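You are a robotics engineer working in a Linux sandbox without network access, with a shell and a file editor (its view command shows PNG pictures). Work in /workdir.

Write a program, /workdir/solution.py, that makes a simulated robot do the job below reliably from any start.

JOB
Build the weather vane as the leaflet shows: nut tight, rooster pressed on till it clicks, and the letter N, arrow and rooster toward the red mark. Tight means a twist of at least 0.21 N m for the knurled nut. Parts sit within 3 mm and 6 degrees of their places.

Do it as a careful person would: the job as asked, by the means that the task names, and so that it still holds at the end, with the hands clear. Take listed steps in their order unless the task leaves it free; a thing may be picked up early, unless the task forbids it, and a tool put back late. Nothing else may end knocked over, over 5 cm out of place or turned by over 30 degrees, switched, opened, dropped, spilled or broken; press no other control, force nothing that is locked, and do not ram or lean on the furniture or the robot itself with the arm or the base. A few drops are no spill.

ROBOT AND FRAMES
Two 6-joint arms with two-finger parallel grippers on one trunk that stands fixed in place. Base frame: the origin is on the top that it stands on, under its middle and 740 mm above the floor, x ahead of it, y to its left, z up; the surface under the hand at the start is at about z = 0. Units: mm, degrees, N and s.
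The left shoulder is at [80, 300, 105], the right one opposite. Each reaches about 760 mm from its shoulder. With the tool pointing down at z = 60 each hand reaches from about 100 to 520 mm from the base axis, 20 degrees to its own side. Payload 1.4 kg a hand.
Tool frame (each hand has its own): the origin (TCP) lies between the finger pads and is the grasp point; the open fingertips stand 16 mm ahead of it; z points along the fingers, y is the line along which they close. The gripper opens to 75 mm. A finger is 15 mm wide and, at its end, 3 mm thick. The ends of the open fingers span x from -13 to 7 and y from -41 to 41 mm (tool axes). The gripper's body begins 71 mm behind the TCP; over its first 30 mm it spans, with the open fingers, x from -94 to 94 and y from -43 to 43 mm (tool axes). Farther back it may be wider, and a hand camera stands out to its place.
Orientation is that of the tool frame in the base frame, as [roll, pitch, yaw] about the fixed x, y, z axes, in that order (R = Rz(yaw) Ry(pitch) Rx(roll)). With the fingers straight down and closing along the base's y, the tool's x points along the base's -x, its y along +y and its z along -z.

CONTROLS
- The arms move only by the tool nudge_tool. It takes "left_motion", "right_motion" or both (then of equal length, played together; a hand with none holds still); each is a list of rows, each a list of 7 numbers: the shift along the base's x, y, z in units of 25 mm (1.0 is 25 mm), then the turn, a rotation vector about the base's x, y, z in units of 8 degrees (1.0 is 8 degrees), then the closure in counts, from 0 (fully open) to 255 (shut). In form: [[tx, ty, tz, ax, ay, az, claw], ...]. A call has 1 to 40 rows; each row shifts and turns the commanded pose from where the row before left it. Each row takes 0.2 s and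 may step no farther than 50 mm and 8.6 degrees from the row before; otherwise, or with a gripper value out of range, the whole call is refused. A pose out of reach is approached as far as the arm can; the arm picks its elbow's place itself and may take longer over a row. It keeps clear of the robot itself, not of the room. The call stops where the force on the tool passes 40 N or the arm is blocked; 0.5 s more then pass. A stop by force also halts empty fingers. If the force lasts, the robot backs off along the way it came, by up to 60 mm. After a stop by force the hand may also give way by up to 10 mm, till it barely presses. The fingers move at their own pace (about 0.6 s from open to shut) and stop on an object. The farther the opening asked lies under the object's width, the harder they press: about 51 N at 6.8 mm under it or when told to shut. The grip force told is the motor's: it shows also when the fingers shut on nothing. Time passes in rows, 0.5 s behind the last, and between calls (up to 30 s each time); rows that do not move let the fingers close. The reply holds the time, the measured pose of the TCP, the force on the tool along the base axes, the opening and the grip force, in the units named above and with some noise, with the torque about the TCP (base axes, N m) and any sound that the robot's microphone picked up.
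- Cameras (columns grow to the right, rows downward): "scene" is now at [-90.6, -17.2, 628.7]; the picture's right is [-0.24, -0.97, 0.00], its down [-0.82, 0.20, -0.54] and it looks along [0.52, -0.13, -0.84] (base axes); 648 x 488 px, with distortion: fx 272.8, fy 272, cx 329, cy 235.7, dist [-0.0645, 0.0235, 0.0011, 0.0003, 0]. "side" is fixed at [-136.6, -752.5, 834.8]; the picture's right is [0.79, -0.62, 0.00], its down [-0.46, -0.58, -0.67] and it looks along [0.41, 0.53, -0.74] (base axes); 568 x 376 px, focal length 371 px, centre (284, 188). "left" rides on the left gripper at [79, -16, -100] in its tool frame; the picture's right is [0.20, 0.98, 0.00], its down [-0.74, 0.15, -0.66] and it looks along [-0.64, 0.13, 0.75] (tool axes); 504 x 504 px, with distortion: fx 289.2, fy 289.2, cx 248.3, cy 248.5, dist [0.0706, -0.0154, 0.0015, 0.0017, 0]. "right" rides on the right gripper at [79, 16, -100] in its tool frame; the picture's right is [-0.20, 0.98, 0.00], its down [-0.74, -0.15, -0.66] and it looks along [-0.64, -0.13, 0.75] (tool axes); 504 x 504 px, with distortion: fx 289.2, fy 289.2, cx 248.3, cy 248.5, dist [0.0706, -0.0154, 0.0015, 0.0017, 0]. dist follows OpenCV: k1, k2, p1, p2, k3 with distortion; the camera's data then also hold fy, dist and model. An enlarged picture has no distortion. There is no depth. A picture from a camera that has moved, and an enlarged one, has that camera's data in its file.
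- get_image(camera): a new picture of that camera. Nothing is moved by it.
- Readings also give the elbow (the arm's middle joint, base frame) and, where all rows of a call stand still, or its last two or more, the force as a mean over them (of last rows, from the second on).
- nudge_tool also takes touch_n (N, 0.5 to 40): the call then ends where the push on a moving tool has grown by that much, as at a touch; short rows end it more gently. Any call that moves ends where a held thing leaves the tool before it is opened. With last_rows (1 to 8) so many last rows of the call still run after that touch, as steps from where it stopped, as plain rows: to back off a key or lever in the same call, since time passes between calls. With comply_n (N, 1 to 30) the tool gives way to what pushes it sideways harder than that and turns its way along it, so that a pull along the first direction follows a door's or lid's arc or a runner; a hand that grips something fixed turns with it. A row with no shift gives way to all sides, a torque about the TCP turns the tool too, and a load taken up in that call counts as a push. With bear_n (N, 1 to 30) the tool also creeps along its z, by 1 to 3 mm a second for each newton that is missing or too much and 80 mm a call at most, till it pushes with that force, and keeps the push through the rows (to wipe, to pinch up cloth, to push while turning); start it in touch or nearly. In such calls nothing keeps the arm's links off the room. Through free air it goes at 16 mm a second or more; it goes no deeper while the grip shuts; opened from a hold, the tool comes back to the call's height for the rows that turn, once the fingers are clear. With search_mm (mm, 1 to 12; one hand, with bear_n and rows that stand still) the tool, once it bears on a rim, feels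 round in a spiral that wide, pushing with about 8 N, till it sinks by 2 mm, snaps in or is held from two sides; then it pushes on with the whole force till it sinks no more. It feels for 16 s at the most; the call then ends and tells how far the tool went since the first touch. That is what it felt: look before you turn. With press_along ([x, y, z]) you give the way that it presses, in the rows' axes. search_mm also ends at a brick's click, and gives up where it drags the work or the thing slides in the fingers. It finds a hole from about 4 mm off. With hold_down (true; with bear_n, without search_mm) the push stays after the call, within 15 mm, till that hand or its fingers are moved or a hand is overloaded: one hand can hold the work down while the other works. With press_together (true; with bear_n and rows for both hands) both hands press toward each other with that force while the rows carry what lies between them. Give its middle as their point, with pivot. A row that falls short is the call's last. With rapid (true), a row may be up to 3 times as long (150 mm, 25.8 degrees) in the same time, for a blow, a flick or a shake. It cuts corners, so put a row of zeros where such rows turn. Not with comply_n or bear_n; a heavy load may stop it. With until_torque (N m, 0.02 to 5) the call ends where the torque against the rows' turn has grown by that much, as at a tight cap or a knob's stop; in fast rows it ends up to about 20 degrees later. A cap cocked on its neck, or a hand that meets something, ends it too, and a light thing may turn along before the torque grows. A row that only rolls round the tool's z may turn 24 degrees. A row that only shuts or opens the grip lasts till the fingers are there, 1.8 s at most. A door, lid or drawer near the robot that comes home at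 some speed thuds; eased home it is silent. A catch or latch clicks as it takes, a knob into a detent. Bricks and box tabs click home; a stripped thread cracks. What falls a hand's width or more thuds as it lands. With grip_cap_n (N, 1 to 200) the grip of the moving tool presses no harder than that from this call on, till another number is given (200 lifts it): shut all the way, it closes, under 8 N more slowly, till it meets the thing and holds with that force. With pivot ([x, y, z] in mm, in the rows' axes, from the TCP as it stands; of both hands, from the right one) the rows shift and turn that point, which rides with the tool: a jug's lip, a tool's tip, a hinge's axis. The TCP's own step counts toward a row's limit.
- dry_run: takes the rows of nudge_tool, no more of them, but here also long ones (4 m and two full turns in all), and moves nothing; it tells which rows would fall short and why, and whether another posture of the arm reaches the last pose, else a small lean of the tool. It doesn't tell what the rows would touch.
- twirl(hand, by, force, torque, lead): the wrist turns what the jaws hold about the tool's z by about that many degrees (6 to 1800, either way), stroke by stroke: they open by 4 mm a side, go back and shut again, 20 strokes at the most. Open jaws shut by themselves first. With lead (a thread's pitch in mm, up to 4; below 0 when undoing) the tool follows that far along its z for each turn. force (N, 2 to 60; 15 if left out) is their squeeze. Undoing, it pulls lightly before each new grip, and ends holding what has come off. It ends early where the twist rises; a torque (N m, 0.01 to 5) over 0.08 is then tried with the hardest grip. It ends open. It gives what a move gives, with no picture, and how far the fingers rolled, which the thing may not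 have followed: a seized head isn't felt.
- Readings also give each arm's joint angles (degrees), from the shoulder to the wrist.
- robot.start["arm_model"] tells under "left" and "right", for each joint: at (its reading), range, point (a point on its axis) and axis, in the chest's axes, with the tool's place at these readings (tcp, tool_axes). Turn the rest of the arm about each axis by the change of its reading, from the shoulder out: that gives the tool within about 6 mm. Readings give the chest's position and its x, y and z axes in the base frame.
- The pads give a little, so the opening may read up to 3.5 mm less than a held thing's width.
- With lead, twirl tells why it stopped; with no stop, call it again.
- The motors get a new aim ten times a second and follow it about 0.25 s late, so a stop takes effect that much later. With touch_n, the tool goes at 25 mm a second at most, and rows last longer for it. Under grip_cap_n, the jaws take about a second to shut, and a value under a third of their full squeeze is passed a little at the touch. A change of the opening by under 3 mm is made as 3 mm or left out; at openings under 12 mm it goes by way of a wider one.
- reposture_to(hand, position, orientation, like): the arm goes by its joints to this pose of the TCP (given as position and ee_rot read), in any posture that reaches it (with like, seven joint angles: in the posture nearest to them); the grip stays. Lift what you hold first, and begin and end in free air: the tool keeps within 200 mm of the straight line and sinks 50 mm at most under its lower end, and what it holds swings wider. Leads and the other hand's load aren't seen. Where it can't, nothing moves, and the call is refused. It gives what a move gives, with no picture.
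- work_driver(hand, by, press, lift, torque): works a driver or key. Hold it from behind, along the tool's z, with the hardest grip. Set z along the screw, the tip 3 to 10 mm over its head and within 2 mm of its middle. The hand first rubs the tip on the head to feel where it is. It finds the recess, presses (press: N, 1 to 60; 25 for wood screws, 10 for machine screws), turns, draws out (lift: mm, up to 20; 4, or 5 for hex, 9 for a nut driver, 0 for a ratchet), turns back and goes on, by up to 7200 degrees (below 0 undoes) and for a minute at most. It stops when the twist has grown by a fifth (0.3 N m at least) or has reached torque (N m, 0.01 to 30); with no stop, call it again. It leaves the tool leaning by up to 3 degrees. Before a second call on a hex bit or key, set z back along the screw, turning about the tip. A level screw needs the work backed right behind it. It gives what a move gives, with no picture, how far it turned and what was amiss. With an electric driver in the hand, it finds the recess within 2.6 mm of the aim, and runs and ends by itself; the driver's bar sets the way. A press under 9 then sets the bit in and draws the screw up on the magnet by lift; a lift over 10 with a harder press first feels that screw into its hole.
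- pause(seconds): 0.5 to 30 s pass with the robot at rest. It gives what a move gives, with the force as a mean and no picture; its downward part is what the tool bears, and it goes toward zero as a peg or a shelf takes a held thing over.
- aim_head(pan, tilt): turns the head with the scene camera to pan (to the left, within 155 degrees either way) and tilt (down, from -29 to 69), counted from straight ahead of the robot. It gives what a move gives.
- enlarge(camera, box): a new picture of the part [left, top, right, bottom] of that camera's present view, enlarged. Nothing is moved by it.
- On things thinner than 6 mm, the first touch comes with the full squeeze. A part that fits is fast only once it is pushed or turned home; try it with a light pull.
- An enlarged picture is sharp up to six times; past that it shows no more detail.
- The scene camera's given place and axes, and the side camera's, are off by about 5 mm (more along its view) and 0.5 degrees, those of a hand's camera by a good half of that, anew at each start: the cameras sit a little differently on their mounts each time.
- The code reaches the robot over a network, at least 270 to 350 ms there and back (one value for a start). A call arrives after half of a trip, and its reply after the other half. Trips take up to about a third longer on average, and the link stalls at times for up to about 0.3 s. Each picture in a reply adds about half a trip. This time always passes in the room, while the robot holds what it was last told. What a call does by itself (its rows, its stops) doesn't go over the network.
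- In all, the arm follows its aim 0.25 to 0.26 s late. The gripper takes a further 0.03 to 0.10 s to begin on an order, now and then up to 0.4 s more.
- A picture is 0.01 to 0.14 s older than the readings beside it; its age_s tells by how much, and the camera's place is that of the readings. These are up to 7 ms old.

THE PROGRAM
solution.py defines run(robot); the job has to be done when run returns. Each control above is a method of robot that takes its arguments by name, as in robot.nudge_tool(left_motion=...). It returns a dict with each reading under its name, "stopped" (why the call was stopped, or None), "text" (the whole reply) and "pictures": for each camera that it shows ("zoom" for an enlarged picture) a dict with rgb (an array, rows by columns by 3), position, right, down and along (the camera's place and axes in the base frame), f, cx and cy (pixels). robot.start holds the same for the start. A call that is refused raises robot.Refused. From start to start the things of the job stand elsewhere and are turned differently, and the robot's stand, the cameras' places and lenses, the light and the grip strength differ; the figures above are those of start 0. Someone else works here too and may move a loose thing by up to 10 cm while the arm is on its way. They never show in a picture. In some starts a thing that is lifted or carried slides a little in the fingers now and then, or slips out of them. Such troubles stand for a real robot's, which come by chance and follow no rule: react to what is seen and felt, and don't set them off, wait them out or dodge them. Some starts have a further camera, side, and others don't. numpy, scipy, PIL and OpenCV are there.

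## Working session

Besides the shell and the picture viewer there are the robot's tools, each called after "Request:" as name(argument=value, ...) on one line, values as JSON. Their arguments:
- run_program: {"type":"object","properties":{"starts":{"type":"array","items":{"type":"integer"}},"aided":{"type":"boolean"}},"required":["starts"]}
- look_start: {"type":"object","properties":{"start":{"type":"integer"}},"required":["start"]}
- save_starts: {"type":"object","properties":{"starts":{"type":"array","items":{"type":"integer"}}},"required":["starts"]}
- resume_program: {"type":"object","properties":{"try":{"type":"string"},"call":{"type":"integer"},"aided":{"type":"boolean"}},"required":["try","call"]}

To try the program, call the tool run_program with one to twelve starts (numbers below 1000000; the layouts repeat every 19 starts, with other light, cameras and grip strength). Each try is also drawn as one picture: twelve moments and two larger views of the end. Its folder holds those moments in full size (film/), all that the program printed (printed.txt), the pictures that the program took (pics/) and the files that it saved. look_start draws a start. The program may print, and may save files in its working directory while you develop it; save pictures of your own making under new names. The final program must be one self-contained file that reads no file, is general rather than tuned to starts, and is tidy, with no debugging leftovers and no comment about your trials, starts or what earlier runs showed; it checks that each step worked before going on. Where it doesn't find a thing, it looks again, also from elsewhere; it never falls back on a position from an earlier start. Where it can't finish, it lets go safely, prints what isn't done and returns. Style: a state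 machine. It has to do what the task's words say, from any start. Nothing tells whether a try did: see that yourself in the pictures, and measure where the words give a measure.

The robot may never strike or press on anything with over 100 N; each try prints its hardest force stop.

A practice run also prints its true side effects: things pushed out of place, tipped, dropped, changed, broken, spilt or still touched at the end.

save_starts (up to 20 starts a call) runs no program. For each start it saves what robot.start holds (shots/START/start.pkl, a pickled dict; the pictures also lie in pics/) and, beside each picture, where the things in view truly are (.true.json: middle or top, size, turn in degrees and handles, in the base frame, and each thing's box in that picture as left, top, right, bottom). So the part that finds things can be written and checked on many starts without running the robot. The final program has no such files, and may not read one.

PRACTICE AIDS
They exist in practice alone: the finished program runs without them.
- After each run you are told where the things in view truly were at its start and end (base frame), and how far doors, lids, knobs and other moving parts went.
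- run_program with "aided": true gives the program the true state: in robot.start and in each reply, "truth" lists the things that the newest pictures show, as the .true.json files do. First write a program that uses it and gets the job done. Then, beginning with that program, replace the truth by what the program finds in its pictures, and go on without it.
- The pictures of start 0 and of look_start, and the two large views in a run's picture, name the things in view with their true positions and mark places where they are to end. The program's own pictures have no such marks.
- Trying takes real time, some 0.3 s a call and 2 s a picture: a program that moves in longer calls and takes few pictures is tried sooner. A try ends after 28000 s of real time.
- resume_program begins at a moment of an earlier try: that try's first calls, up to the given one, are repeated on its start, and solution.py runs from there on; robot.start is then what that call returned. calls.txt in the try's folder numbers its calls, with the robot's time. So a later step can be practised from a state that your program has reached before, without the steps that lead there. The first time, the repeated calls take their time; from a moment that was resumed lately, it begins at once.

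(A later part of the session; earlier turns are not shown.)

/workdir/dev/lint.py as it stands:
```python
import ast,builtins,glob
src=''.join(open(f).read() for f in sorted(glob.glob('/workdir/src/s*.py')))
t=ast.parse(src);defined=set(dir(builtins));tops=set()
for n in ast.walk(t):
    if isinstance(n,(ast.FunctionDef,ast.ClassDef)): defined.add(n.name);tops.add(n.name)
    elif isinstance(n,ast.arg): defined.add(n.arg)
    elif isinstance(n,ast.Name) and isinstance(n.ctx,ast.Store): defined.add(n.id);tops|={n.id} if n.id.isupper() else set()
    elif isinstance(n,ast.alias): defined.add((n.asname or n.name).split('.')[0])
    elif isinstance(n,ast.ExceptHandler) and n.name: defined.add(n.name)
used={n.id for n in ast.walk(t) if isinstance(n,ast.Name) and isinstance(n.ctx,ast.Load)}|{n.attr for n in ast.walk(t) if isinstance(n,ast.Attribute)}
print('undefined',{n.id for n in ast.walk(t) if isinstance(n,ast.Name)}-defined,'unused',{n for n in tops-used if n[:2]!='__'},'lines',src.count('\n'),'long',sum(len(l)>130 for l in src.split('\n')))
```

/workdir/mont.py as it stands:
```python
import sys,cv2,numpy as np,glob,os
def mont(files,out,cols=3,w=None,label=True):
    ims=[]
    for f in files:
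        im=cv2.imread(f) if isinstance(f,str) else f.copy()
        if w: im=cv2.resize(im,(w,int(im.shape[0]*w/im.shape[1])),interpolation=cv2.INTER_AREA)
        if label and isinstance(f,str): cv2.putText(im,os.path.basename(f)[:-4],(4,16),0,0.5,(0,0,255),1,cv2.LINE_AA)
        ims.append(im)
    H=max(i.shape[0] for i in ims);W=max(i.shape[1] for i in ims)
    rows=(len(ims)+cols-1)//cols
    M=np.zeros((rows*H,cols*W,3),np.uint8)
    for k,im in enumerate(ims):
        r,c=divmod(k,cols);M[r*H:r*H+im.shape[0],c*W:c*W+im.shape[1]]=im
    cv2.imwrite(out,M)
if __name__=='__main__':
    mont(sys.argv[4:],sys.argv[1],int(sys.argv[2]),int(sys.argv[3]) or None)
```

```bash
cd /workdir && cat dev/harness.py dev/sim.py dev/ed.py dev/lib.py dev/sol_dev.py dev/q4.py; cat last.sh; ls runs/022_start4; cat runs/022_start4/printed.txt | tail -20
```

```text
"""Logging, overlays and checkpoints for practice runs."""
from sim import *
import lib,sys,os,re
class Proxy:
    def __init__(s,robot,n=0): s.r=robot;s.n=n;s.start=robot.start;s.Refused=robot.Refused;s.last=None;s.verbose=False;s.truth={}
    def __getattr__(s,name):
        def call(**kw):
            r=getattr(s.r,name)(**kw);s.n+=1
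            for t in r.get('truth') or []: s.truth[TN.get(t['name'],t['name'])]=t
            if name=='nudge_tool':
                s.last=r;h='left' if 'left_motion' in kw else 'right';rows=np.array(kw[h+'_motion']);opt={k:v for k,v in kw.items() if 'motion' not in k}
                extra=r['text'].split('\n')
                extra=' | '.join(l for l in extra if not l.startswith(('left_','right_','t:','chest','head')) and 'joints allow' not in l)
                LOG('#%d t%.1f %s n%d d%s c%d %s -> p%s F%s M%s gap%.1f/%.0f %s'%(s.n,r['t'],h[0],len(rows),np.round(rows[:,:6].sum(0)*[25,25,25,8,8,8],1),rows[-1,6],opt or '',r[h+'_position'],r.get(h+'_mean force') or r[h+'_contact_force'],r[h+'_torque'],r[h+'_finger_gap'],r[h+'_finger_force'],extra))
            return r
        return call
def LOG(*a):
    with open('log.txt','a') as f: print(re.sub(' +',' ',' '.join(map(str,a))),file=f)
def overlay(view,shape,where,faces,col,im,k=1):
    e=Edges(view,shape,where,faces,1500)
    for u in e.pixels:
        u=(u+0.5)*k-0.5;cv2.circle(im,(int(u[0]*16),int(u[1]*16)),7,col,-1,cv2.LINE_AA,4)
_M=lib.Match.__init__
CUR={'robot':None}
def _match(self,view,shape,expected,covariance,faces,*a,**k):
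    t0=time.process_time();_M(self,view,shape,expected,covariance,faces,*a,**k)
    if CUR['robot'] is None: return
    name=next((n for n,s in SHAPES.items() if s is shape),'other');n=CUR['robot'].n
    if not hasattr(view,'im'): view.im=(255*(view.rgb[...,::-1]/255.)**0.75).astype(np.uint8)
    overlay(view,shape,self.pose,faces,(0,255,0) if self.found>0.55 else (0,0,255),view.im)
    os.makedirs('ov',exist_ok=True);cv2.imwrite('ov/%04d.jpg'%n,view.im,[1,90])
    if self.count:
        os.makedirs('m',exist_ok=True)
        if not os.path.exists('m/%04d.png'%n): cv2.imwrite('m/%04d.png'%n,view.rgb[...,::-1])
        near=faces[(faces[...,2].min(1)<expected[2,3]+150)].astype(np.float32)
        pickle.dump(dict(focal=view.focal,centre=view.centre,name=name,expected=expected,covariance=covariance,faces=near,pose=self.pose,found=self.found),open('m/%04d_%s.pkl'%(n,name),'wb'))
    if self.count: LOG('   @%d %-10s found %.2f n%d off%s sd%s cpu%.1f'%(n,name,self.found,self.count,np.round(difference(self.pose,expected),1),np.round(np.sqrt(np.diag(covariance)),1),time.process_time()-t0))
lib.Match.__init__=_match
def begin(robot,n=0):
    p=CUR['robot']=Proxy(robot,n);return p
def checkpoint(rig,tag,**more):
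    r=rig.robot;rig.robot=None
    pickle.dump((rig,r.n,more),open('ck_%s.pkl'%tag.replace(' ','_'),'wb'));rig.robot=r;LOG('== checkpoint',tag,'call',r.n);print('ck',tag,r.n,end='; ')
def restore(robot,path):
    rig,n,more=pickle.load(open(path,'rb'));rig.robot=begin(robot,n)
    for t in rig.things.values():
        t.shape=SHAPES[t.name]
        if not hasattr(t,'entry'): t.entry=PART[t.name].entry if t.parent else 0
    for a in rig.arms.values():
        if not hasattr(a,'aim'): a.aim=a.read
    return rig,more
def which_start():
    return int(os.path.basename(os.getcwd()).split('start')[1].split('_')[0])

def load_match(f):
    d=pickle.load(open(f,'rb'));rgb=cv2.imread(f[:f.rindex('/')+5]+'.png')[...,::-1]
    d['view']=View(dict(right=(1,0,0),down=(0,1,0),along=(0,0,1),position=(0,0,0),f=d['focal'][0],fy=d['focal'][1],cx=d['centre'][0]+.5,cy=d['centre'][1]+.5,rgb=rgb));d['file']=f
    return d


STATES='wake survey choose find offer_arrow pick carry set_down insert click release check tighten point finish recover give_up inspect_all hand_over'.split()
def _wrap(name):
    f=getattr(lib.Job,name)
    @functools.wraps(f)
    def g(self):
        r=self.rig.robot;part=self.todo[0].name if self.todo else '-'
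        LOG('== %s %s call %d t%.0f real%.0f'%(name,part,r.n,r.last['t'] if r.last else 0,time.time()-T0))
        if name in('choose','tighten','point','recover','insert','finish'):
            self.rig.robot=None;pickle.dump((self,name,r.n),open('ck_%04d_%s_%s.pkl'%(r.n,name,part.replace(' ','')),'wb'));self.rig.robot=r
        if name in('pick','insert'):
            l=self.leg;LOG('PLAN',part,l.arm.hand,'tilt',l.hold.tilt,'w',l.hold.width,'cost %.1f'%l.cost,'side',l.side,'turn',l.turn,'->',l.berth.host and l.berth.host.name,l.berth.final)
        try: nxt=f(self)
        except Exception as e:
            LOG('!! TROUBLE',name,part,'call',r.n,repr(e));raise
        if name=='check': LOG('SEAT',part,difference(self.rig.things[part].relative(),self.leg.berth.seat))
        return nxt
    setattr(lib.Job,name,g)
T0=time.time()
lib.MOST_SETBACKS=1
for _n in STATES:
    if hasattr(lib.Job,_n): _wrap(_n)
def _log_fn(name,after):
    f=getattr(lib,name)
    def g(*a,**k):
        v=f(*a,**k);after(v,*a,**k);return v
    setattr(lib,name,g)
_log_fn('inspect',lambda v,rig,leg,c:LOG('OFF',leg.arm.load.name,difference(inverse(leg.berth.pose()@spin(leg.turn))@leg.arm.load.pose(),np.eye(4)),'grip',difference(leg.arm.load.relative()@leg.hold.tool,np.eye(4))))
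_log_fn('look_at_load',lambda v,rig,arm:LOG('LOAD',v,rig.belief[arm.load.name]))
_log_fn('plan_strokes',lambda v,rig:LOG('PLAN strokes',v[0].hand,v[1].tilt,v[2:]))
_log_fn('arrow_heading',lambda v,rig:LOG('HEADING %.1f'%v))
def _wl(name):
    f=getattr(lib.Wrench,name)
    def g(s,*a):
        v=f(s,*a);LOG('NUT',name,v,s.nut.relative()[:3,3],'Mz %.2f'%s.arm.torque[2]);return v
    setattr(lib.Wrench,name,g)
_wl('look');_wl('pull')
def devrun(robot,ck=None):
    if ck:
        job,name,n=pickle.load(open(ck,'rb'));job.rig.robot=begin(robot,n)
        for t in job.rig.things.values(): t.shape=SHAPES[t.name]
        job.todo=[PARTS[p.name] for p in job.todo]
    else: job,name=lib.Job(begin(robot)),'wake'
    try: job.run(getattr(job,name))
    except Exception:
        import traceback;print(traceback.format_exc()[-1500:]);LOG(traceback.format_exc())
    print('calls',job.rig.robot.n,'real %d'%(time.time()-T0))
"""Offline stand-in: a rig with true things and parked arms."""
from devrob import *
import time
PART=PARTS
BASES={0:(340,-102,-85),1:(332,-150,-85),2:(392,2,-95),3:(416,-146,-40),4:(392,-298,-90),5:(348,-250,-90),6:(388,-194,-90),7:(380,202,-90),8:(396,-102,-90),9:(396,-98,-90),10:(388,-102,-90),11:(332,-142,-90),12:(396,50,-90),13:(384,-90,-90),14:(396,-10,-90),15:(396,2,-90),16:(384,2,-90),17:(380,-102,-90),18:(388,-190,-90)}
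def true_pose(n,t):
    F=pose(rz(t['yaw']),[*t['centre'][:2],t['foot_top_z'][0]])
    return F@{'mast':shift(z=32),'rooster':shift(8.5,0,12),'arrow':shift(-6.7),'can':shift(x=70),'leaflet':shift(y=-90),**{k:shift(z=13) for k in 'SNWE'}}.get(n,np.eye(4))
def add(rig,n,F,parent=None,spread=ON_TABLE):
    t=rig.things[n];t.put(parent,F,spread,0 if parent is None else PART[n].entry);return t
def from_truth(rig,s):
    T=truth0(s)
    for n,t in T.items():
        if n not in SLOTS: add(rig,n,true_pose(n,t))
    for n in SLOTS: add(rig,n,SLOTS[n],rig.things['holder'],(.5,.5,.4,1.2,1.2,1.5))
    b=BASES[s%19];add(rig,'base',pose(rz(b[2]),(b[0],b[1],0)))
class R0: pass
def offline(s):
    r=R0();r.start=pickle.load(open(f'/workdir/shots/{s}/start.pkl','rb'));rig=Rig(r);from_truth(rig,s)
    for h,a in rig.arms.items(): a.set_read(forward(h,[-SIDE[h]*45,-25,92,70,0,0]))
    return rig
def goal_berth(rig,p):
    turns={t:abs(wrap(t))/200 for t in ANY_TURN} if p.name in('arrow','rooster') else dict.fromkeys(p.same,0)
    return Berth(rig.things[p.host],p.seat,p.entry,turns,True)
if __name__=='__main__':
    import sys
    for s in map(int,sys.argv[1:]) if sys.argv[1:] else range(19):
        rig=offline(s);o=[];t0=time.time()
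        for p in PARTS.values():
            th=rig.things[p.name];t=p.name[:3]+':'
            for n in range(3):
                try: pl=plan_leg(rig,p,goal_berth(rig,p),[rig.things['arrow']]*(p.name=='rooster'))
                except Trouble: t+='NONE';break
                t+='%s%d/%.1f%s'%(pl.arm.hand[0].upper()+('e' if p.host=='cross' and pl.hold.width>9 else ''),pl.hold.tilt,pl.cost-pl.berth.shortfall(pl.hold)/25,'@%d'%pl.turn if p.name in('arrow','rooster') and pl.turn else '')
                th.put(pl.berth.host,pl.berth.seat@spin(pl.turn),ON_TABLE,pl.berth.entry)
                if pl.berth.final: break
                t+='>'
            o.append(t);th.put(rig.things[p.host],p.seat,ON_TABLE)
        print(s,' '.join(o),'%.1fs'%(time.time()-t0),flush=True)
import glob
def sub(f,a,b):
    f=glob.glob('/workdir/src/'+f+'*')[0] if '/' not in f else f
    s=open(f).read();assert s.count(a)==1,(f,a,s.count(a));open(f,'w').write(s.replace(a,b))
def cut(f,a,z,b):
    """replace from a up to (not including) z"""
    f=glob.glob('/workdir/src/'+f+'*')[0] if '/' not in f else f
    s=open(f).read();assert s.count(a)==1,(f,a,s.count(a));i=s.index(a);j=s.index(z,i+1) if z else len(s);open(f,'w').write(s[:i]+b+s[j:])
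import glob,os
for _f in sorted(glob.glob('/workdir/src/s*.py')):
    exec(compile(open(_f).read(),_f,'exec'),globals())
np.set_printoptions(precision=2,suppress=True,linewidth=200)
import sys;sys.path.insert(0,'/workdir/dev')
from harness import *
def run(robot):
    devrun(robot)
from harness import *
for f in sys.argv[1:]:
    job,name,n=pickle.load(open(f,'rb'));rig=job.rig;s=int(f.split('start')[1].split('/')[0].split('_')[0]);T=truth0(s)
    for k in ('holder','cross','arrow','sleeve','nut','large ball','small ball'):
        t=rig.things[k];v,c=rig.belief.expect(lambda:inverse(rig.things['base'].pose())@t.pose())
        print(s,k,difference(t.pose(),true_pose(k,T[k])),'sd rel',np.sqrt(np.diag(c)))
    print(rig.things['base'].pose()[:3,3],BASES[s%19],[(h,rig.belief[h,'joints'],rig.belief[h,'flange'][:3],rig.belief[h,'mount'][:3]) for h in HANDS])
#!/bin/bash
# usage: last.sh [run dir]  -- key lines of the newest run's log
R=${1:-$(ls -d /workdir/runs/* | tail -1)}
grep -E 'PLAN|rise|SEAT|thud|click|sound|crack|stopped|short' $R/log.txt | cut -c1-250
grep '^ @' $R/log.txt | grep -vE 'n0 ' | sed 's/large ball/Lball/;s/small ball/Sball/' | awk '{if($1!=p){printf "| %s ",$1;p=$1}; printf "%s %s ", $2,$4} END {print ""}' | fold -w 230
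calls.txt
film
film.png
log.txt
pics
printed.txt
solution.py
[([230.0, -98.0, 22.0], -57.0), ([316.0, -138.0, 116.0], -57.0)]
3 0 [1.3  0.3  0.7  0.12 0.05 0.45] [-0.5  0.8 -1.3] [ 0.06 -0.08  0.05]
3 5 [ 0.   -0.1  -1.7  -0.21  0.45  0.6 ] [ 0.4 -0.1 -5.6] [ 0.17 -0.27  0.13]
3 12 [-0.2   0.5  -1.7  -0.21  0.45  0.7 ] [ 0.4  0.3 -6.2] [ 0.14 -0.24  0.05]
3 22 [-0.7  -2.2  -3.1  -1.32  0.37  0.68] [-0.9 -0.5 -7.7] [-0.08 -0.4   0.05]
[([230.0, -102.0, 32.0], -58.0), ([316.0, -141.0, 133.0], -58.0)]
down [ 0.7  -2.    0.9  -0.81  0.06  0.36]
2 0 [ 1.    0.6   1.    0.04 -0.09  0.4 ] [ 0.8  0.  -3.3] [ 0.22 -0.26  0.15]
2 5 [-0.2  -0.3  -1.6  -0.27  0.42  0.32] [ 1.2  0.2 -6.2] [ 0.23 -0.32  0.01]
2 12 [-1.3  -1.   -2.2  -0.48  0.55  0.37] [ 1.1 -0.2 -5.9] [ 0.2  -0.35 -0.07]
2 22 [-0.5  -1.7  -3.4  -0.8   0.62  0.37] [-0.6  0.6 -7.2] [ 0.06 -0.39 -0.05]
[([230.0, -102.0, 33.0], -58.0), ([317.0, -142.0, 133.0], -58.0)]
down [ 0.4  -1.    0.9  -0.4  -0.08  0.35]
4.5 0 [ 3.    0.9   2.3   0.11 -0.51  0.45] [-0.1 -0.3 -4.8] [ 0.08 -0.19  0.03]
4.5 5 [ 2.8   2.    1.4   0.11 -0.51  0.65] [ 0.4 -0.5 -6.7] [ 0.14 -0.27  0.12]
4.5 12 [ 4.7   1.7   3.8   0.55 -0.96  0.38] [-1.1 -1.  -3.2] [-0.05  0.06  0.  ]
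4.5 22 [ 4.8   2.6   3.6   0.65 -1.02  0.25] [-1.4 -0.9 -3.8] [-0.03  0.01  0.02]
[([237.0, -100.0, 22.0], -57.0), ([323.0, -138.0, 141.0], -58.0)]
down [ 3.    0.7   1.5   0.28 -0.42  0.18]
```

```bash
cd /workdir && cat solution.py && ls -lt runs | head -5 && python3 dev/lint.py | tail -3
```

```text
import sys;sys.path.insert(0,'/workdir/dev')
from harness import *
def run(robot):
    devrun(robot)
total 104
drwxr-xr-x 4 agent agent 4096 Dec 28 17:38 022_start4
drwxr-xr-x 6 agent agent 4096 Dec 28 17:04 021_start9
drwxr-xr-x 6 agent agent 4096 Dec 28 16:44 021_start4
drwxr-xr-x 6 agent agent 4096 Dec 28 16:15 020_start21
undefined set() unused set() lines 2289 long 6
```

Request:
run_program(starts=[9,4])

```text
start 9: the program ran to its end; ended at 516 s after 314 calls; force stops 0; side effects: none; picture: runs/023_start9/film.png
truly, at the start (base frame, mm): vane mast middle [366.0, 63.0, 115.0], turned -77.0 degrees; spacer sleeve middle [275.0, -77.0, 13.0], turned -78.0 degrees; large copper ball middle [307.0, -560.0, 25.0], turned -151.0 degrees; compass cross middle [288.0, -260.0, 12.0], turned 33.0 degrees; north letter middle [253.0, 149.0, 41.0], turned -77.0 degrees; east letter middle [281.0, 32.0, 41.0], turned -77.0 degrees; south letter middle [239.0, 207.0, 41.0], turned -77.0 degrees; west letter middle [267.0, 90.0, 41.0], turned -77.0 degrees; small copper ball middle [461.0, -396.0, 16.0], turned -63.0 degrees; vane arrow middle [491.0, 136.0, 23.0], turned 109.0 degrees; knurled nut middle [261.0, -434.0, 7.0], turned -79.0 degrees; copper rooster middle [334.0, 198.0, 70.0], turned -77.0 degrees; letter holder middle [304.0, 130.0, 22.0], turned -77.0 degrees; weather vane leaflet middle [670.0, -293.0, 133.0], turned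 -104.0 degrees; arrow stand middle [543.0, 85.0, 16.0], turned -71.0 degrees; porch watering can middle [740.0, 300.0, 151.0], turned -85.0 degrees
truly, at the end (base frame, mm): vane mast middle [390.0, -100.0, 128.0], turned -90.0 degrees; spacer sleeve middle [390.0, -100.0, 74.0], turned -90.0 degrees; large copper ball middle [390.0, -101.0, 111.0], turned -80.0 degrees; compass cross middle [391.0, -100.0, 149.0], turned 0.0 degrees; north letter middle [253.0, 149.0, 41.0], turned -77.0 degrees; east letter middle [281.0, 32.0, 41.0], turned -77.0 degrees; south letter middle [390.0, -14.0, 167.0], turned -90.0 degrees; west letter middle [267.0, 90.0, 41.0], turned -77.0 degrees; small copper ball middle [461.0, -396.0, 16.0], turned -63.0 degrees; vane arrow middle [491.0, 136.0, 23.0], turned 109.0 degrees; knurled nut middle [261.0, -434.0, 7.0], turned -79.0 degrees; copper rooster middle [334.0, 198.0, 70.0], turned -77.0 degrees; letter holder middle [304.0, 130.0, 22.0], turned -77.0 degrees
pick: the N is not where it was
pick: the N is not where it was
Not done: N, W, E, small ball, nut, arrow, rooster
calls 314 real 558

start 4: the program ran to its end; ended at 451 s after 259 calls; force stops 0; side effects: vane south is still touched; picture: runs/023_start4/film.png
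truly, at the start (base frame, mm): vane mast middle [311.0, -141.0, 115.0], turned -57.0 degrees; spacer sleeve middle [220.0, -764.0, 13.0], turned 177.0 degrees; large copper ball middle [260.0, -405.0, 25.0], turned 5.0 degrees; compass cross middle [370.0, -603.0, 12.0], turned 11.0 degrees; north letter middle [176.0, -97.0, 41.0], turned -57.0 degrees; east letter middle [241.0, -198.0, 41.0], turned -57.0 degrees; south letter middle [144.0, -47.0, 41.0], turned -57.0 degrees; west letter middle [209.0, -147.0, 41.0], turned -57.0 degrees; small copper ball middle [107.0, -512.0, 16.0], turned -86.0 degrees; vane arrow middle [508.0, -182.0, 23.0], turned -115.0 degrees; knurled nut middle [330.0, -807.0, 7.0], turned -126.0 degrees; copper rooster middle [236.0, -24.0, 70.0], turned -57.0 degrees; arrow stand middle [441.0, -51.0, 16.0], turned -78.0 degrees; letter holder middle [230.0, -98.0, 22.0], turned -57.0 degrees; porch watering can middle [740.0, 100.0, 151.0], turned -85.0 degrees; weather vane leaflet middle [718.0, -591.0, 133.0], turned -86.0 degrees
truly, at the end (base frame, mm): vane mast middle [390.0, -300.0, 128.0], turned -90.0 degrees; spacer sleeve middle [390.0, -300.0, 74.0], turned -106.0 degrees; large copper ball middle [391.0, -299.0, 111.0], turned 51.0 degrees; compass cross middle [390.0, -300.0, 148.0], turned 90.0 degrees; north letter middle [175.0, -96.0, 41.0], turned -57.0 degrees; east letter middle [240.0, -197.0, 41.0], turned -57.0 degrees; south letter middle [244.0, -456.0, 280.0], turned 139.0 degrees; west letter middle [208.0, -146.0, 41.0], turned -57.0 degrees; small copper ball middle [107.0, -512.0, 16.0], turned -86.0 degrees; vane arrow middle [508.0, -182.0, 23.0], turned -115.0 degrees; knurled nut middle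 [330.0, -807.0, 7.0], turned -126.0 degrees; copper rooster middle [235.0, -23.0, 70.0], turned -57.0 degrees
insert: something is in the way of the right hand
carry: the S cannot be put anywhere
Not done: S, N, W, E, small ball, nut, arrow, rooster
calls 259 real 481
```

```bash
cd /workdir && cat > kl.sh <<'EOF'
#!/bin/bash
# usage: kl.sh RUN [from-call [to-call]] : log lines; without a range only the key lines
L=/workdir/runs/$1/log.txt
if [ -z "$2" ]; then grep -E '^(==|!!|PLAN|SEAT|NUT|HEADING)' $L | grep -vE '^== (release|check|carry|choose|insert)' | cut -c1-150
else awk -v a=$2 -v b=${3:-99999} '{ if ($1 ~ /^[#@][0-9]+$/) n=substr($1,2)+0; if (n>=a && n<=b) print }' $L | cut -c1-${4:-210}; fi
EOF
chmod +x kl.sh; ./kl.sh 023_start9; echo; ./kl.sh 023_start4
```

```text
== wake mast call 0 t0 real0
== survey mast call 2 t6 real3
== pick mast call 37 t79 real58
PLAN mast right tilt 64 w 12 cost 0.4 side 90 turn 90 -> base True
PLAN mast right tilt 64 w 12 cost 0.1 side 0 turn 90 -> base True
SEAT mast [-0.36 -0.08 -0.12 -0.16 0.11 0.21]
== pick sleeve call 147 t214 real245
PLAN sleeve right tilt 46 w 28 cost 3.7 side 45 turn 120 -> mast True
PLAN sleeve right tilt 46 w 28 cost 3.3 side 0 turn 120 -> mast True
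SEAT sleeve [-0.26 0.16 -0.19 0.13 -0.34 -0.04]
== pick large ball call 173 t282 real308
PLAN large ball right tilt 46 w 56 cost 2.2 side 330 turn 120 -> mast True
PLAN large ball right tilt 46 w 56 cost 2.1 side 0 turn 120 -> mast True
SEAT large ball [-0.01 0.08 -0.59 0.57 0.13 -1.56]
== pick cross call 209 t342 real373
PLAN cross right tilt 38 w 24.8 cost 0.6 side 0 turn 90 -> mast True
PLAN cross right tilt 38 w 24.8 cost 0.5 side 0 turn 90 -> mast True
SEAT cross [ 0.13 -0.4 0.43 -0.05 0.15 1.7 ]
== pick S call 251 t406 real443
PLAN S left tilt 44 w 6 cost 0.8 side 0 turn 0 -> cross True
PLAN S left tilt 44 w 6 cost 0.2 side 0 turn 0 -> cross True
SEAT S [ 0.05 -0.18 -0.51 -1.08 -1.34 -0.67]
== pick N call 300 t478 real533
PLAN N right tilt 60 w 30 cost 1.6 side 0 turn 0 -> cross True
!! TROUBLE pick N call 304 Trouble('the N is not where it was')
== recover N call 304 t489 real539
== find N call 306 t492 real541
== pick N call 311 t499 real550
PLAN N right tilt 60 w 30 cost 1.6 side 0 turn 0 -> cross True
!! TROUBLE pick N call 313 Trouble('the N is not where it was')
== give_up N call 313 t508 real555
== finish N call 313 t508 real555

== wake mast call 0 t0 real0
== survey mast call 2 t7 real3
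== pick mast call 56 t96 real78
PLAN mast right tilt 64 w 12 cost 0.1 side 90 turn 270 -> base True
PLAN mast right tilt 64 w 12 cost 0.0 side 0 turn 270 -> base True
SEAT mast [ 0.37 -0.13 -0.67 0.04 0.48 1.98]
== pick sleeve call 106 t166 real162
PLAN sleeve right tilt 46 w 28 cost 3.7 side 285 turn 270 -> mast True
PLAN sleeve right tilt 46 w 28 cost 3.3 side 0 turn 270 -> mast True
SEAT sleeve [ 0.04 -0.02 0.12 0.03 -0.08 -0. ]
== pick large ball call 143 t245 real240
PLAN large ball right tilt 46 w 56 cost 2.3 side 300 turn 270 -> mast True
PLAN large ball right tilt 46 w 56 cost 2.0 side 0 turn 270 -> mast True
SEAT large ball [-0.01 -0.22 0.19 0.02 -1.07 -0. ]
== pick cross call 179 t308 real305
PLAN cross right tilt 38 w 24.8 cost 0.4 side 270 turn 270 -> mast True
PLAN cross right tilt 38 w 24.8 cost 0.3 side 0 turn 270 -> mast True
SEAT cross [ 0. -0.2 0.45 -0.08 -0.27 0.2 ]
== pick S call 217 t371 real373
PLAN S right tilt 24 w 6 cost 0.5 side 0 turn 0 -> holder False
PLAN S right tilt 24 w 6 cost 0.2 side 0 turn 0 -> holder False
!! TROUBLE insert S call 254 Trouble('something is in the way of the right hand')
== recover S call 254 t435 real457
!! TROUBLE carry S call 256 Trouble('the S cannot be put anywhere')
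== give_up S call 256 t436 real461
== finish S call 256 t436 real461
```

```bash
cd /workdir && ./kl.sh 023_start9 299 314; echo; ./kl.sh 023_start4 217 259; ls runs/023_start9/ov | tail -5
```

```text
#299 t478.4 l n6 d[-0. 23.6 25.6 -0.1 0.1 -0. ] c194 -> p[394.5, 13.5, 201.2] F[-0.2, -0.8, -0.5] M[0.01, -0.01, 0.02] gap18.1/0 
== check S call 299 t478 real532
 @300 cross found 0.93 n153 off[-0.4 -0.5 1.1 -0.1 0. -0.3] sd[0.5 0.4 1.2 0.3 0.3 0.2] cpu0.0
 @300 S found 0.84 n449 off[-0.1 -0.5 -0.4 1.2 -1. -1.1] sd[0.6 0.8 1.3 1.3 2.5 1.2] cpu0.1
SEAT S [ 0.05 -0.18 -0.51 -1.08 -1.34 -0.67]
== choose N call 300 t478 real533
== pick N call 300 t478 real533
PLAN N right tilt 60 w 30 cost 1.6 side 0 turn 0 -> cross True
#301 t481.4 l n5 d[ 0. 37.6 40.9 -0.2 0. -0. ] c194 -> p[395.0, 50.5, 242.2] F[-2.9, 0.8, -2.2] M[0.03, 0.01, 0.05] gap18.1/0 
#302 t486.3 l n20 d[-157.7 401.7 40.9 12.5 -4. 129.9] c0 -> p[238.0, 452.8, 283.6] F[0.8, 0.6, 1.7] M[0.0, 0.01, -0.02] gap74.8/0 
#303 t488.6 r n7 d[-70.9 174.4 -38.2 6.2 -14.5 -0.9] c102 -> p[195.4, 141.2, 216.9] F[0.1, -2.1, -2.1] M[-0.01, 0.01, -0.01] gap45.1/0 
 @304 holder found 1.00 n17 off[ 0.2 -0.2 -0.6 -0. -0.5 0.1] sd[2.1 1.8 2.4 0.4 0.6 0.4] cpu0.1
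 @304 rooster found 0.80 n298 off[-1. 0.8 2.7 0.4 -1.5 -0.7] sd[2.2 1.8 2.5 0.8 1. 0.5] cpu0.1
!! TROUBLE pick N call 304 Trouble('the N is not where it was')
== recover N call 304 t489 real539
#305 t490.5 r n1 d[ 1.4 -1.9 0.4 -0.2 0.2 -0. ] c102 -> p[197.5, 140.8, 216.7] F[-0.3, -1.2, -1.5] M[0.04, -0.01, 0.01] gap45.1/0 
#306 t491.6 l n1 d[ 0.7 0.6 0.4 0.2 0.1 -0.5] c0 -> p[238.4, 453.2, 283.9] F[-0.6, -0.8, 0.4] M[-0.01, 0.05, -0.05] gap74.8/0 
== choose N call 306 t492 real541
== find N call 306 t492 real541
#308 t499.1 r n27 d[ 52.2 -597.5 82.2 -0.8 17.8 -54.5] c0 -> p[249.5, -457.0, 300.1] F[1.1, -0.6, -0.7] M[-0.01, 0.05, 0.02] gap75.1/0 
 @311 holder found 0.60 n684 off[ 1.9 -3. 6.3 0.1 0.4 1.1] sd[8.2 7. 5.4 0.2 2.1 3.4] cpu0.1
== choose N call 311 t499 real550
== pick N call 311 t499 real550
PLAN N right tilt 60 w 30 cost 1.6 side 0 turn 0 -> cross True
#312 t508.5 r n26 d[-58.7 599. -81.8 -3.5 -12.1 56.7] c102 -> p[191.2, 142.6, 217.0] F[0.6, 2.4, 1.5] M[-0.04, 0.01, 0.0] gap45.1/0 
 @313 holder found 0.95 n22 off[ 0.2 -0.1 0.7 -0.1 -0.8 0.1] sd[3.4 1.6 3.7 0.4 0.8 0.4] cpu0.0
 @313 rooster found 0.78 n309 off[-1. -0.7 6.1 0.1 -1. -0.2] sd[3.5 1.6 3.8 0.5 0.9 0.4] cpu0.1
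!! TROUBLE pick N call 313 Trouble('the N is not where it was')
== give_up N call 313 t508 real555
== finish N call 313 t508 real555
#314 t515.6 r n27 d[ 58.2 -599.5 82.1 -1.1 18. -54.8] c0 -> p[248.2, -458.5, 300.6] F[0.8, -0.4, 1.5] M[-0.03, -0.01, -0.03] gap75.1/0 

 @217 mast found 0.77 n193 off[-0.2 -0.1 0. -0.3 0.7 0.6] sd[0.4 1. 1. 0.3 0.6 0.5] cpu0.1
 @217 cross found 0.84 n452 off[ 0.1 0.7 -0.2 0.2 0.2 0.2] sd[0.6 1. 1.2 1.3 2.4 1.4] cpu0.1
SEAT cross [ 0. -0.2 0.45 -0.08 -0.27 0.2 ]
== choose S call 217 t371 real372
== pick S call 217 t371 real373
PLAN S right tilt 24 w 6 cost 0.5 side 0 turn 0 -> holder False
#218 t378.1 l n21 d[-116.9 613. 6.3 8.2 21.3 128.3] c0 -> p[259.3, 460.0, 302.3] F[1.7, -0.7, 1.1] M[0.03, -0.03, -0.02] gap75.0/0 
#219 t379.9 r n4 d[-17.7 0.4 21.8 -0. 0. -0. ] c130 -> p[351.3, -297.9, 207.2] F[0.3, 0.0, -0.8] M[0.0, -0.04, 0.0] gap37.2/0 
#220 t384.4 r n18 d[-187.1 223.3 -95.8 -10.6 15.2 122.4] c153 -> p[164.5, -74.7, 112.6] F[0.9, -0.1, 0.1] M[-0.02, 0.03, -0.05] gap30.2/0 
 @221 holder found 0.60 n83 off[ 4.2 1.8 -0.2 1.8 -0.9 -0.1] sd[2.4 1.8 2.3 0.5 0.6 0.5] cpu0.1
 @221 N found 0.93 n100 off[-1.4 -0.3 -0.7 -2.6 -2.5 -0.2] sd[0.7 0.9 1.3 1.5 1.9 1.6] cpu0.1
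 @221 S found 0.97 n240 off[-0.1 1. -1.1 -0.1 -1.3 0.3] sd[0.7 0.8 1.3 1.5 1.9 1.6] cpu0.1
#222 t387.4 r n6 d[-14.7 15.4 -35.7 -1.3 -1.1 -1.9] c153 -> p[148.6, -58.9, 76.8] F[1.8, -0.6, 0.7] M[0.0, 0.06, 0.06] gap30.2/0 
 @223 holder found 0.73 n92 off[ 0.5 1. -0.5 1.2 0.2 0. ] sd[0.8 0.9 1.1 0.3 0.3 0.3] cpu0.1
 @223 N found 0.71 n111 off[-0.9 -1.8 0.6 0. -0.9 -0.4] sd[0.4 0.7 1. 1. 0.6 0.4] cpu0.0
 @223 S found 0.89 n395 off[ 0.7 1.2 -2.4 -0.3 1.3 0.1] sd[0.7 0.7 1.4 0.6 0.6 0.4] cpu0.0
#224 t389.9 r n4 d[ -3.9 7.2 -21.6 -0.7 -0. 0.7] c153 -> p[145.0, -52.1, 54.5] F[1.1, -0.6, 1.0] M[-0.04, 0.06, 0.08] gap30.2/0 
#225 t391.2 r n1 d[0. 0. 0. 0. 0. 0.] c255 {'grip_cap_n': 200} -> p[145.2, -52.1, 54.6] F[0.13, -0.05, 0.1] M[-0.03, 0.0, -0.03] gap5.5/53 
#226 t393.6 r n8 d[-0.9 0.6 29.1 -0.2 0.1 -0.6] c255 -> p[144.0, -51.8, 82.7] F[0.4, 0.7, -1.2] M[0.03, 0.02, 0.01] gap5.5/53 
== carry S call 226 t394 real390
 @227 S found 0.84 n231 off[ 0.4 1.1 -1.2 -1.5 0.4 0.4] sd[0.8 0.8 1.4 1.5 0.8 0.8] cpu0.1
LOAD True [ 0.29 -1.02 1.3 -0.46 1.55 -0.57]
#228 t396.3 r n4 d[ 7.5 -12.1 31.8 0.1 0.1 -0. ] c255 -> p[151.7, -64.2, 114.2] F[-0.9, 0.2, -1.3] M[0.04, -0.03, -0.04] gap5.5/53 
#229 t405.0 r n39 d[ 165.3 -78.3 -22.4 -34.5 21.6 -143.7] c255 -> p[315.7, -142.8, 94.2] F[1.8, 1.4, 0.0] M[-0.03, 0.03, -0.07] gap5.5/53 
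#230 t410.7 l n24 d[ 122.9 -484.3 -182.4 -20.1 8.7 -159.8] c0 -> p[380.7, -24.7, 119.2] F[0.2, -0.7, 1.3] M[0.0, 0.01, 0.0] gap75.0/0 
== insert S call 230 t411 real415
PLAN S right tilt 24 w 6 cost 0.2 side 0 turn 0 -> holder False
 @231 holder found 0.42 n150 off[ -2.9 4.8 -13.7 1.8 1.4 0.5] sd[2.8 2.2 3.1 0.5 0.7 0.4] cpu0.1
 @231 S found 0.69 n264 off[ 0.3 -2.2 -0.4 0.2 -0.2 0.3] sd[2.6 2.4 2.7 0.6 0.6 0.6] cpu0.0
 @231 S found 0.70 n263 off[ 0.3 -2.2 -0.6 0.6 -1.1 0.2] sd[3.6 3.5 2.7 1.6 1.6 4. ] cpu0.1
 @232 holder found 0.55 n116 off[ 0.5 -0.9 2. 2.1 -1.4 0.6] sd[2.3 1.5 2. 0.3 0.6 0.4] cpu0.1
 @232 S found 0.77 n225 off[ 0. 0.1 -0.5 -0.1 0.1 0. ] sd[0.2 0.3 0.9 0.3 0.3 0.3] cpu0.0
 @232 S found 0.78 n231 off[ 0. 0.4 -1.6 -0.6 -0.1 0.2] sd[0.7 2.5 2.6 3.9 1.6 1.6] cpu0.1
 @234 holder found 0.47 n284 off[-3.8 -0.9 2.5 1. 0.1 0.3] sd[2.2 1.4 2.6 0.4 0.7 0.4] cpu0.1
 @234 S found 0.74 n239 off[-0. -0.1 0.2 0.1 -0. 0.1] sd[0.2 0.4 1.7 0.5 0.5 0.3] cpu0.0
 @234 S found 0.71 n238 off[-0. -0.2 0.4 1.6 -0.5 0.2] sd[ 7.5 7.5 2.4 4.6 4.6 11.9] cpu0.1
 @235 holder found 0.59 n180 off[-0.4 -2.5 -0.9 0.7 -0.4 -0.1] sd[2.3 1.5 2. 0.3 0.6 0.4] cpu0.1
 @235 S found 0.68 n224 off[-0. 0. -0.2 -0. 0.1 -0. ] sd[0.2 0.2 0.8 0.3 0.3 0.3] cpu0.0
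 @235 S found 0.66 n231 off[ 0.1 0.2 -0.9 -0.5 0.4 -0.2] sd[ 2.1 7.4 7.5 11.8 4.9 4.7] cpu0.1
OFF S [-0.33 0.45 28.32 -0.21 0.73 0.32] grip [ 0.08 -0.01 -0.1 -0.1 -0.07 -0.02]
#237 t417.6 r n3 d[ 0.1 0.5 -11.3 0.1 0.7 -0.3] c255 -> p[316.1, -142.6, 83.0] F[0.7, -0.1, -0.6] M[-0.03, 0.03, 0.0] gap5.5/53 
#238 t418.7 r n1 d[-0.1 0.5 -0.7 0.1 0.2 -0.3] c255 -> p[315.2, -141.1, 81.5] F[-0.7, -2.1, -1.4] M[0.03, 0.01, 0.01] gap5.5/53 
#239 t419.9 r n1 d[ 0.8 -1. 0.8 0.1 0. 0.1] c255 -> p[316.7, -141.7, 82.2] F[-1.4, -1.3, -1.3] M[-0.02, 0.06, -0.01] gap5.5/53 
 @240 holder found 0.40 n195 off[-2.4 -0. 3. -0.3 0.4 -0. ] sd[0.7 0.9 1.6 0.4 0.4 0.3] cpu0.0
 @240 S found 0.74 n241 off[ 0.2 -0.1 0.4 -0.3 0. 0. ] sd[0.3 0.5 1.5 0.4 0.4 0.2] cpu0.0
 @240 S found 0.74 n239 off[ 0.3 -0. 0.1 -1.6 1. 0.2] sd[2.5 2.5 1.6 1.6 1.6 4. ] cpu0.1
 @241 holder found 0.48 n120 off[ 0.3 0.5 0.2 0.9 -0.6 -0.2] sd[0.4 0.7 0.6 0.3 0.3 0.2] cpu0.0
 @241 S found 0.75 n225 off[ 0. 0.1 -0.5 -0. -0.1 0.1] sd[0.1 0.2 0.7 0.3 0.3 0.2] cpu0.0
 @241 S found 0.80 n228 off[-0. 0.4 -1.4 -0.5 -0.4 0.6] sd[0.7 2.5 2.6 3.9 1.6 1.6] cpu0.1
 @243 holder found 0.45 n295 off[-2.5 0.5 2.3 0. 0.4 -0.1] sd[0.6 0.9 1.5 0.4 0.4 0.3] cpu0.0
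 @243 S found 0.64 n239 off[ 0. -0.2 0.6 -0.1 0. -0. ] sd[0.2 0.4 1.4 0.4 0.4 0.2] cpu0.0
 @243 S found 0.67 n233 off[ 0.1 -0.4 -1.3 8.7 0.3 0.6] sd[ 7.5 7.5 2.2 4.6 4.6 11.9] cpu0.1
 @244 holder found 0.59 n178 off[ 0.1 -0.6 -0. 0.4 -0.2 -0.1] sd[0.4 0.7 0.6 0.3 0.3 0.2] cpu0.0
 @244 S found 0.57 n224 off[ 0. 0. -0.3 -0. 0.1 0. ] sd[0.1 0.2 0.7 0.3 0.2 0.2] cpu0.0
 @244 S found 0.63 n166 off[ -1.2 5.7 -15.5 9.5 -10.2 4.2] sd[ 2.1 7.4 7.5 11.8 4.9 4.7] cpu0.1
 @245 holder found 0.44 n204 off[ 2. -3.4 -5.3 -0.2 0.6 0.3] sd[2.1 1.8 3.4 0.2 0.3 0.3] cpu0.1
 @245 S found 0.72 n166 off[ 3.2 -1.8 0.6 -0.2 0.3 0. ] sd[1.9 1.6 3.4 0.3 0.3 0.4] cpu0.0
 @245 S found 0.77 n98 off[ 1.3 -2. -1.3 -2.1 -6.1 -4.5] sd[ 2.8 7.6 8.2 11.8 4.7 4.8] cpu0.1
OFF S [-0.32 -1.34 17.15 0.03 0.38 -0.2 ] grip [ 0.18 0.01 -0.27 -0.08 -0.09 -0.03]
#246 t426.1 r n1 d[-0.8 -1.1 -0.1 0.2 0.3 0.2] c255 -> p[316.4, -142.3, 82.1] F[-1.0, 0.0, -0.9] M[0.03, -0.05, 0.01] gap5.5/53 
 @247 holder found 0.39 n195 off[-2.4 0.6 2.1 -0.1 0.5 0.2] sd[0.6 0.8 1.4 0.4 0.4 0.3] cpu0.0
 @247 S found 0.74 n239 off[-0.1 0. 0.1 -0.1 0. 0. ] sd[0.3 0.4 1.3 0.4 0.4 0.2] cpu0.0
 @247 S found 0.75 n240 off[-0.1 0.2 -0.4 -1.3 0.2 0. ] sd[2.5 2.5 1.5 1.6 1.6 4. ] cpu0.1
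 @248 holder found 0.49 n119 off[-0.2 0.2 0.2 0.3 -0.3 -0.2] sd[0.4 0.6 0.5 0.2 0.2 0.2] cpu0.0
 @248 S found 0.78 n225 off[ 0. 0.1 -0.4 -0. 0. 0.1] sd[0.1 0.2 0.7 0.2 0.2 0.2] cpu0.0
 @248 S found 0.82 n230 off[ 0. 0.4 -1.4 -0.5 -0.2 0.4] sd[0.7 2.5 2.6 3.9 1.6 1.6] cpu0.1
 @250 holder found 0.32 n299 off[-0.5 -2. 0.4 -1.8 -0.4 0.7] sd[0.5 0.8 1.4 0.3 0.4 0.3] cpu0.0
 @250 S found 0.63 n239 off[ 0. -0.1 0.5 -0.1 0. 0. ] sd[0.2 0.4 1.3 0.4 0.4 0.2] cpu0.0
 @250 S found 0.64 n232 off[ 0.1 -0.3 -1.4 9.2 -0. 0.5] sd[ 7.5 7.5 2.1 4.6 4.6 11.9] cpu0.1
 @251 holder found 0.61 n179 off[-0.3 -0.3 0.2 0.2 -0. -0.2] sd[0.4 0.6 0.5 0.2 0.2 0.2] cpu0.0
 @251 S found 0.63 n226 off[ 0. 0. -0.2 -0. 0.1 0. ] sd[0.1 0.2 0.7 0.2 0.2 0.2] cpu0.0
 @251 S found 0.86 n41 off[ 9.1 21.3 12.3 6.6 -3.4 -13.5] sd[ 2.1 7.4 7.5 11.8 4.9 4.7] cpu0.1
 @252 holder found 0.48 n208 off[-1.2 -2.4 -6.9 -0.3 0.4 0.6] sd[0.5 1. 3.1 0.2 0.3 0.3] cpu0.0
OFF S [-22.11 -4.21 31.3 12.2 -8.72 3.34] grip [-28.18 9.13 -3.2 9.76 8.6 -8.03]
#253 t433.4 r n6 d[-21.9 6.3 -15.2 6.7 -13.6 -3.3] c255 -> p[301.1, -141.2, 70.4] F[2.8, -2.3, 5.4] M[-0.08, 0.04, -0.03] gap5.5/53 
#254 t434.7 r n2 d[-6.1 5.4 -3.9 1.5 1.9 0.2] c255 -> p[300.6, -140.4, 69.8] F[1.2, -6.6, 9.0] M[-0.08, 0.05, -0.02] gap5.5/53 
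!! TROUBLE insert S call 254 Trouble('something is in the way of the right hand')
== recover S call 254 t435 real457
#255 t436.5 r n5 d[ 11.8 -10. 7.2 -2.8 -3.6 -0.9] c255 -> p[302.4, -142.1, 70.8] F[1.4, 1.3, 1.8] M[0.0, 0.04, -0.02] gap5.5/53 
== carry S call 255 t436 real460
 @256 S found 0.60 n88 off[ 0.6 0. 1.7 -0.9 0. -1.2] sd[0.3 0.4 5. 0.9 0.9 0.6] cpu0.0
 @256 S found 0.51 n48 off[ 0.1 -5.5 3.5 -1.9 -1.3 -4.3] sd[0.8 2.5 5.6 4. 1.9 1.7] cpu0.1
LOAD True [-22.35 -4.96 15.57 12.82 -6.36 3.22]
!! TROUBLE carry S call 256 Trouble('the S cannot be put anywhere')
== give_up S call 256 t436 real461
== finish S call 256 t436 real461
#257 t439.2 r n3 d[-11.6 2.6 17.3 -0. -0. -0. ] c255 -> p[289.2, -141.0, 86.8] F[0.5, 0.1, -1.1] M[-0.03, -0.04, -0.02] gap5.5/54 
#258 t444.8 r n23 d[ -42.8 -312.1 202.1 -14.2 -7.4 -10.6] c255 -> p[244.7, -450.3, 289.1] F[0.6, 1.3, -1.8] M[0.01, 0.01, -0.01] gap5.5/53 
#259 t450.6 l n24 d[-121. 483.9 180.2 20.6 -9.1 160.2] c0 -> p[259.8, 458.0, 298.6] F[-0.1, 0.5, -0.2] M[0.01, 0.03, 0.0] gap75.0/0 
0296.jpg
0300.jpg
0304.jpg
0311.jpg
0313.jpg
```

```bash
cd /workdir && python3 mont.py a.png 4 480 runs/023_start9/ov/0304.jpg runs/023_start4/ov/0221.jpg runs/023_start4/ov/0231.jpg runs/023_start4/ov/0232.jpg runs/023_start4/ov/0240.jpg runs/023_start4/ov/0241.jpg runs/023_start4/ov/0243.jpg runs/023_start4/ov/0251.jpg && ls v/a.png
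```

```text
v/a.png
```

View /workdir/v/a.png

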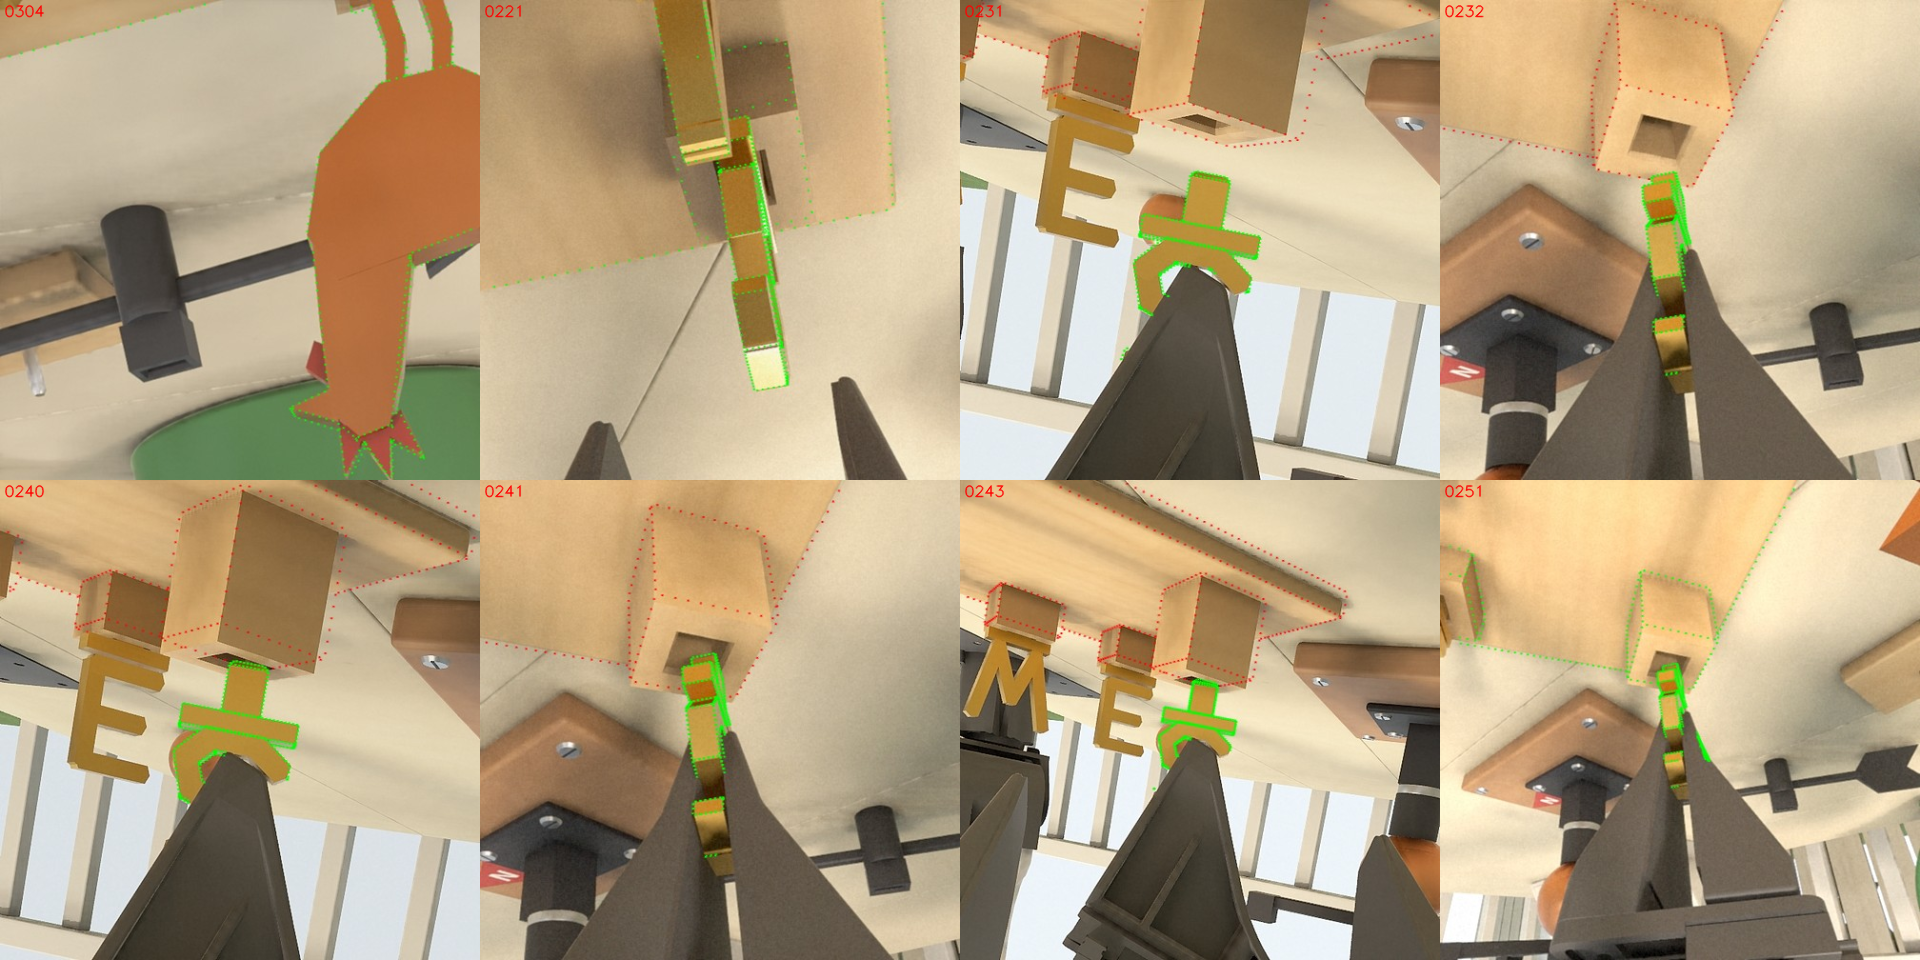

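```bash
cd /workdir && cat mont.py; ls -t v | head -3; ls -t | head -3
```

```text
import sys,cv2,numpy as np,glob,os
def mont(files,out,cols=3,w=None,label=True):
    ims=[]
    for f in files:
        im=cv2.imread(f) if isinstance(f,str) else f.copy()
        if w: im=cv2.resize(im,(w,int(im.shape[0]*w/im.shape[1])),interpolation=cv2.INTER_AREA)
        if label and isinstance(f,str): cv2.putText(im,os.path.basename(f)[:-4],(4,16),0,0.5,(0,0,255),1,cv2.LINE_AA)
        ims.append(im)
    H=max(i.shape[0] for i in ims);W=max(i.shape[1] for i in ims)
    rows=(len(ims)+cols-1)//cols
    M=np.zeros((rows*H,cols*W,3),np.uint8)
    for k,im in enumerate(ims):
        r,c=divmod(k,cols);M[r*H:r*H+im.shape[0],c*W:c*W+im.shape[1]]=im
    cv2.imwrite(out,M)
if __name__=='__main__':
    mont(sys.argv[4:],sys.argv[1],int(sys.argv[2]),int(sys.argv[3]) or None)
a.png
b.png
c.png
a.png
kl.sh
runs
```

```bash
cd /workdir && mv a.png v/a.png
```

```text
(no output)
```

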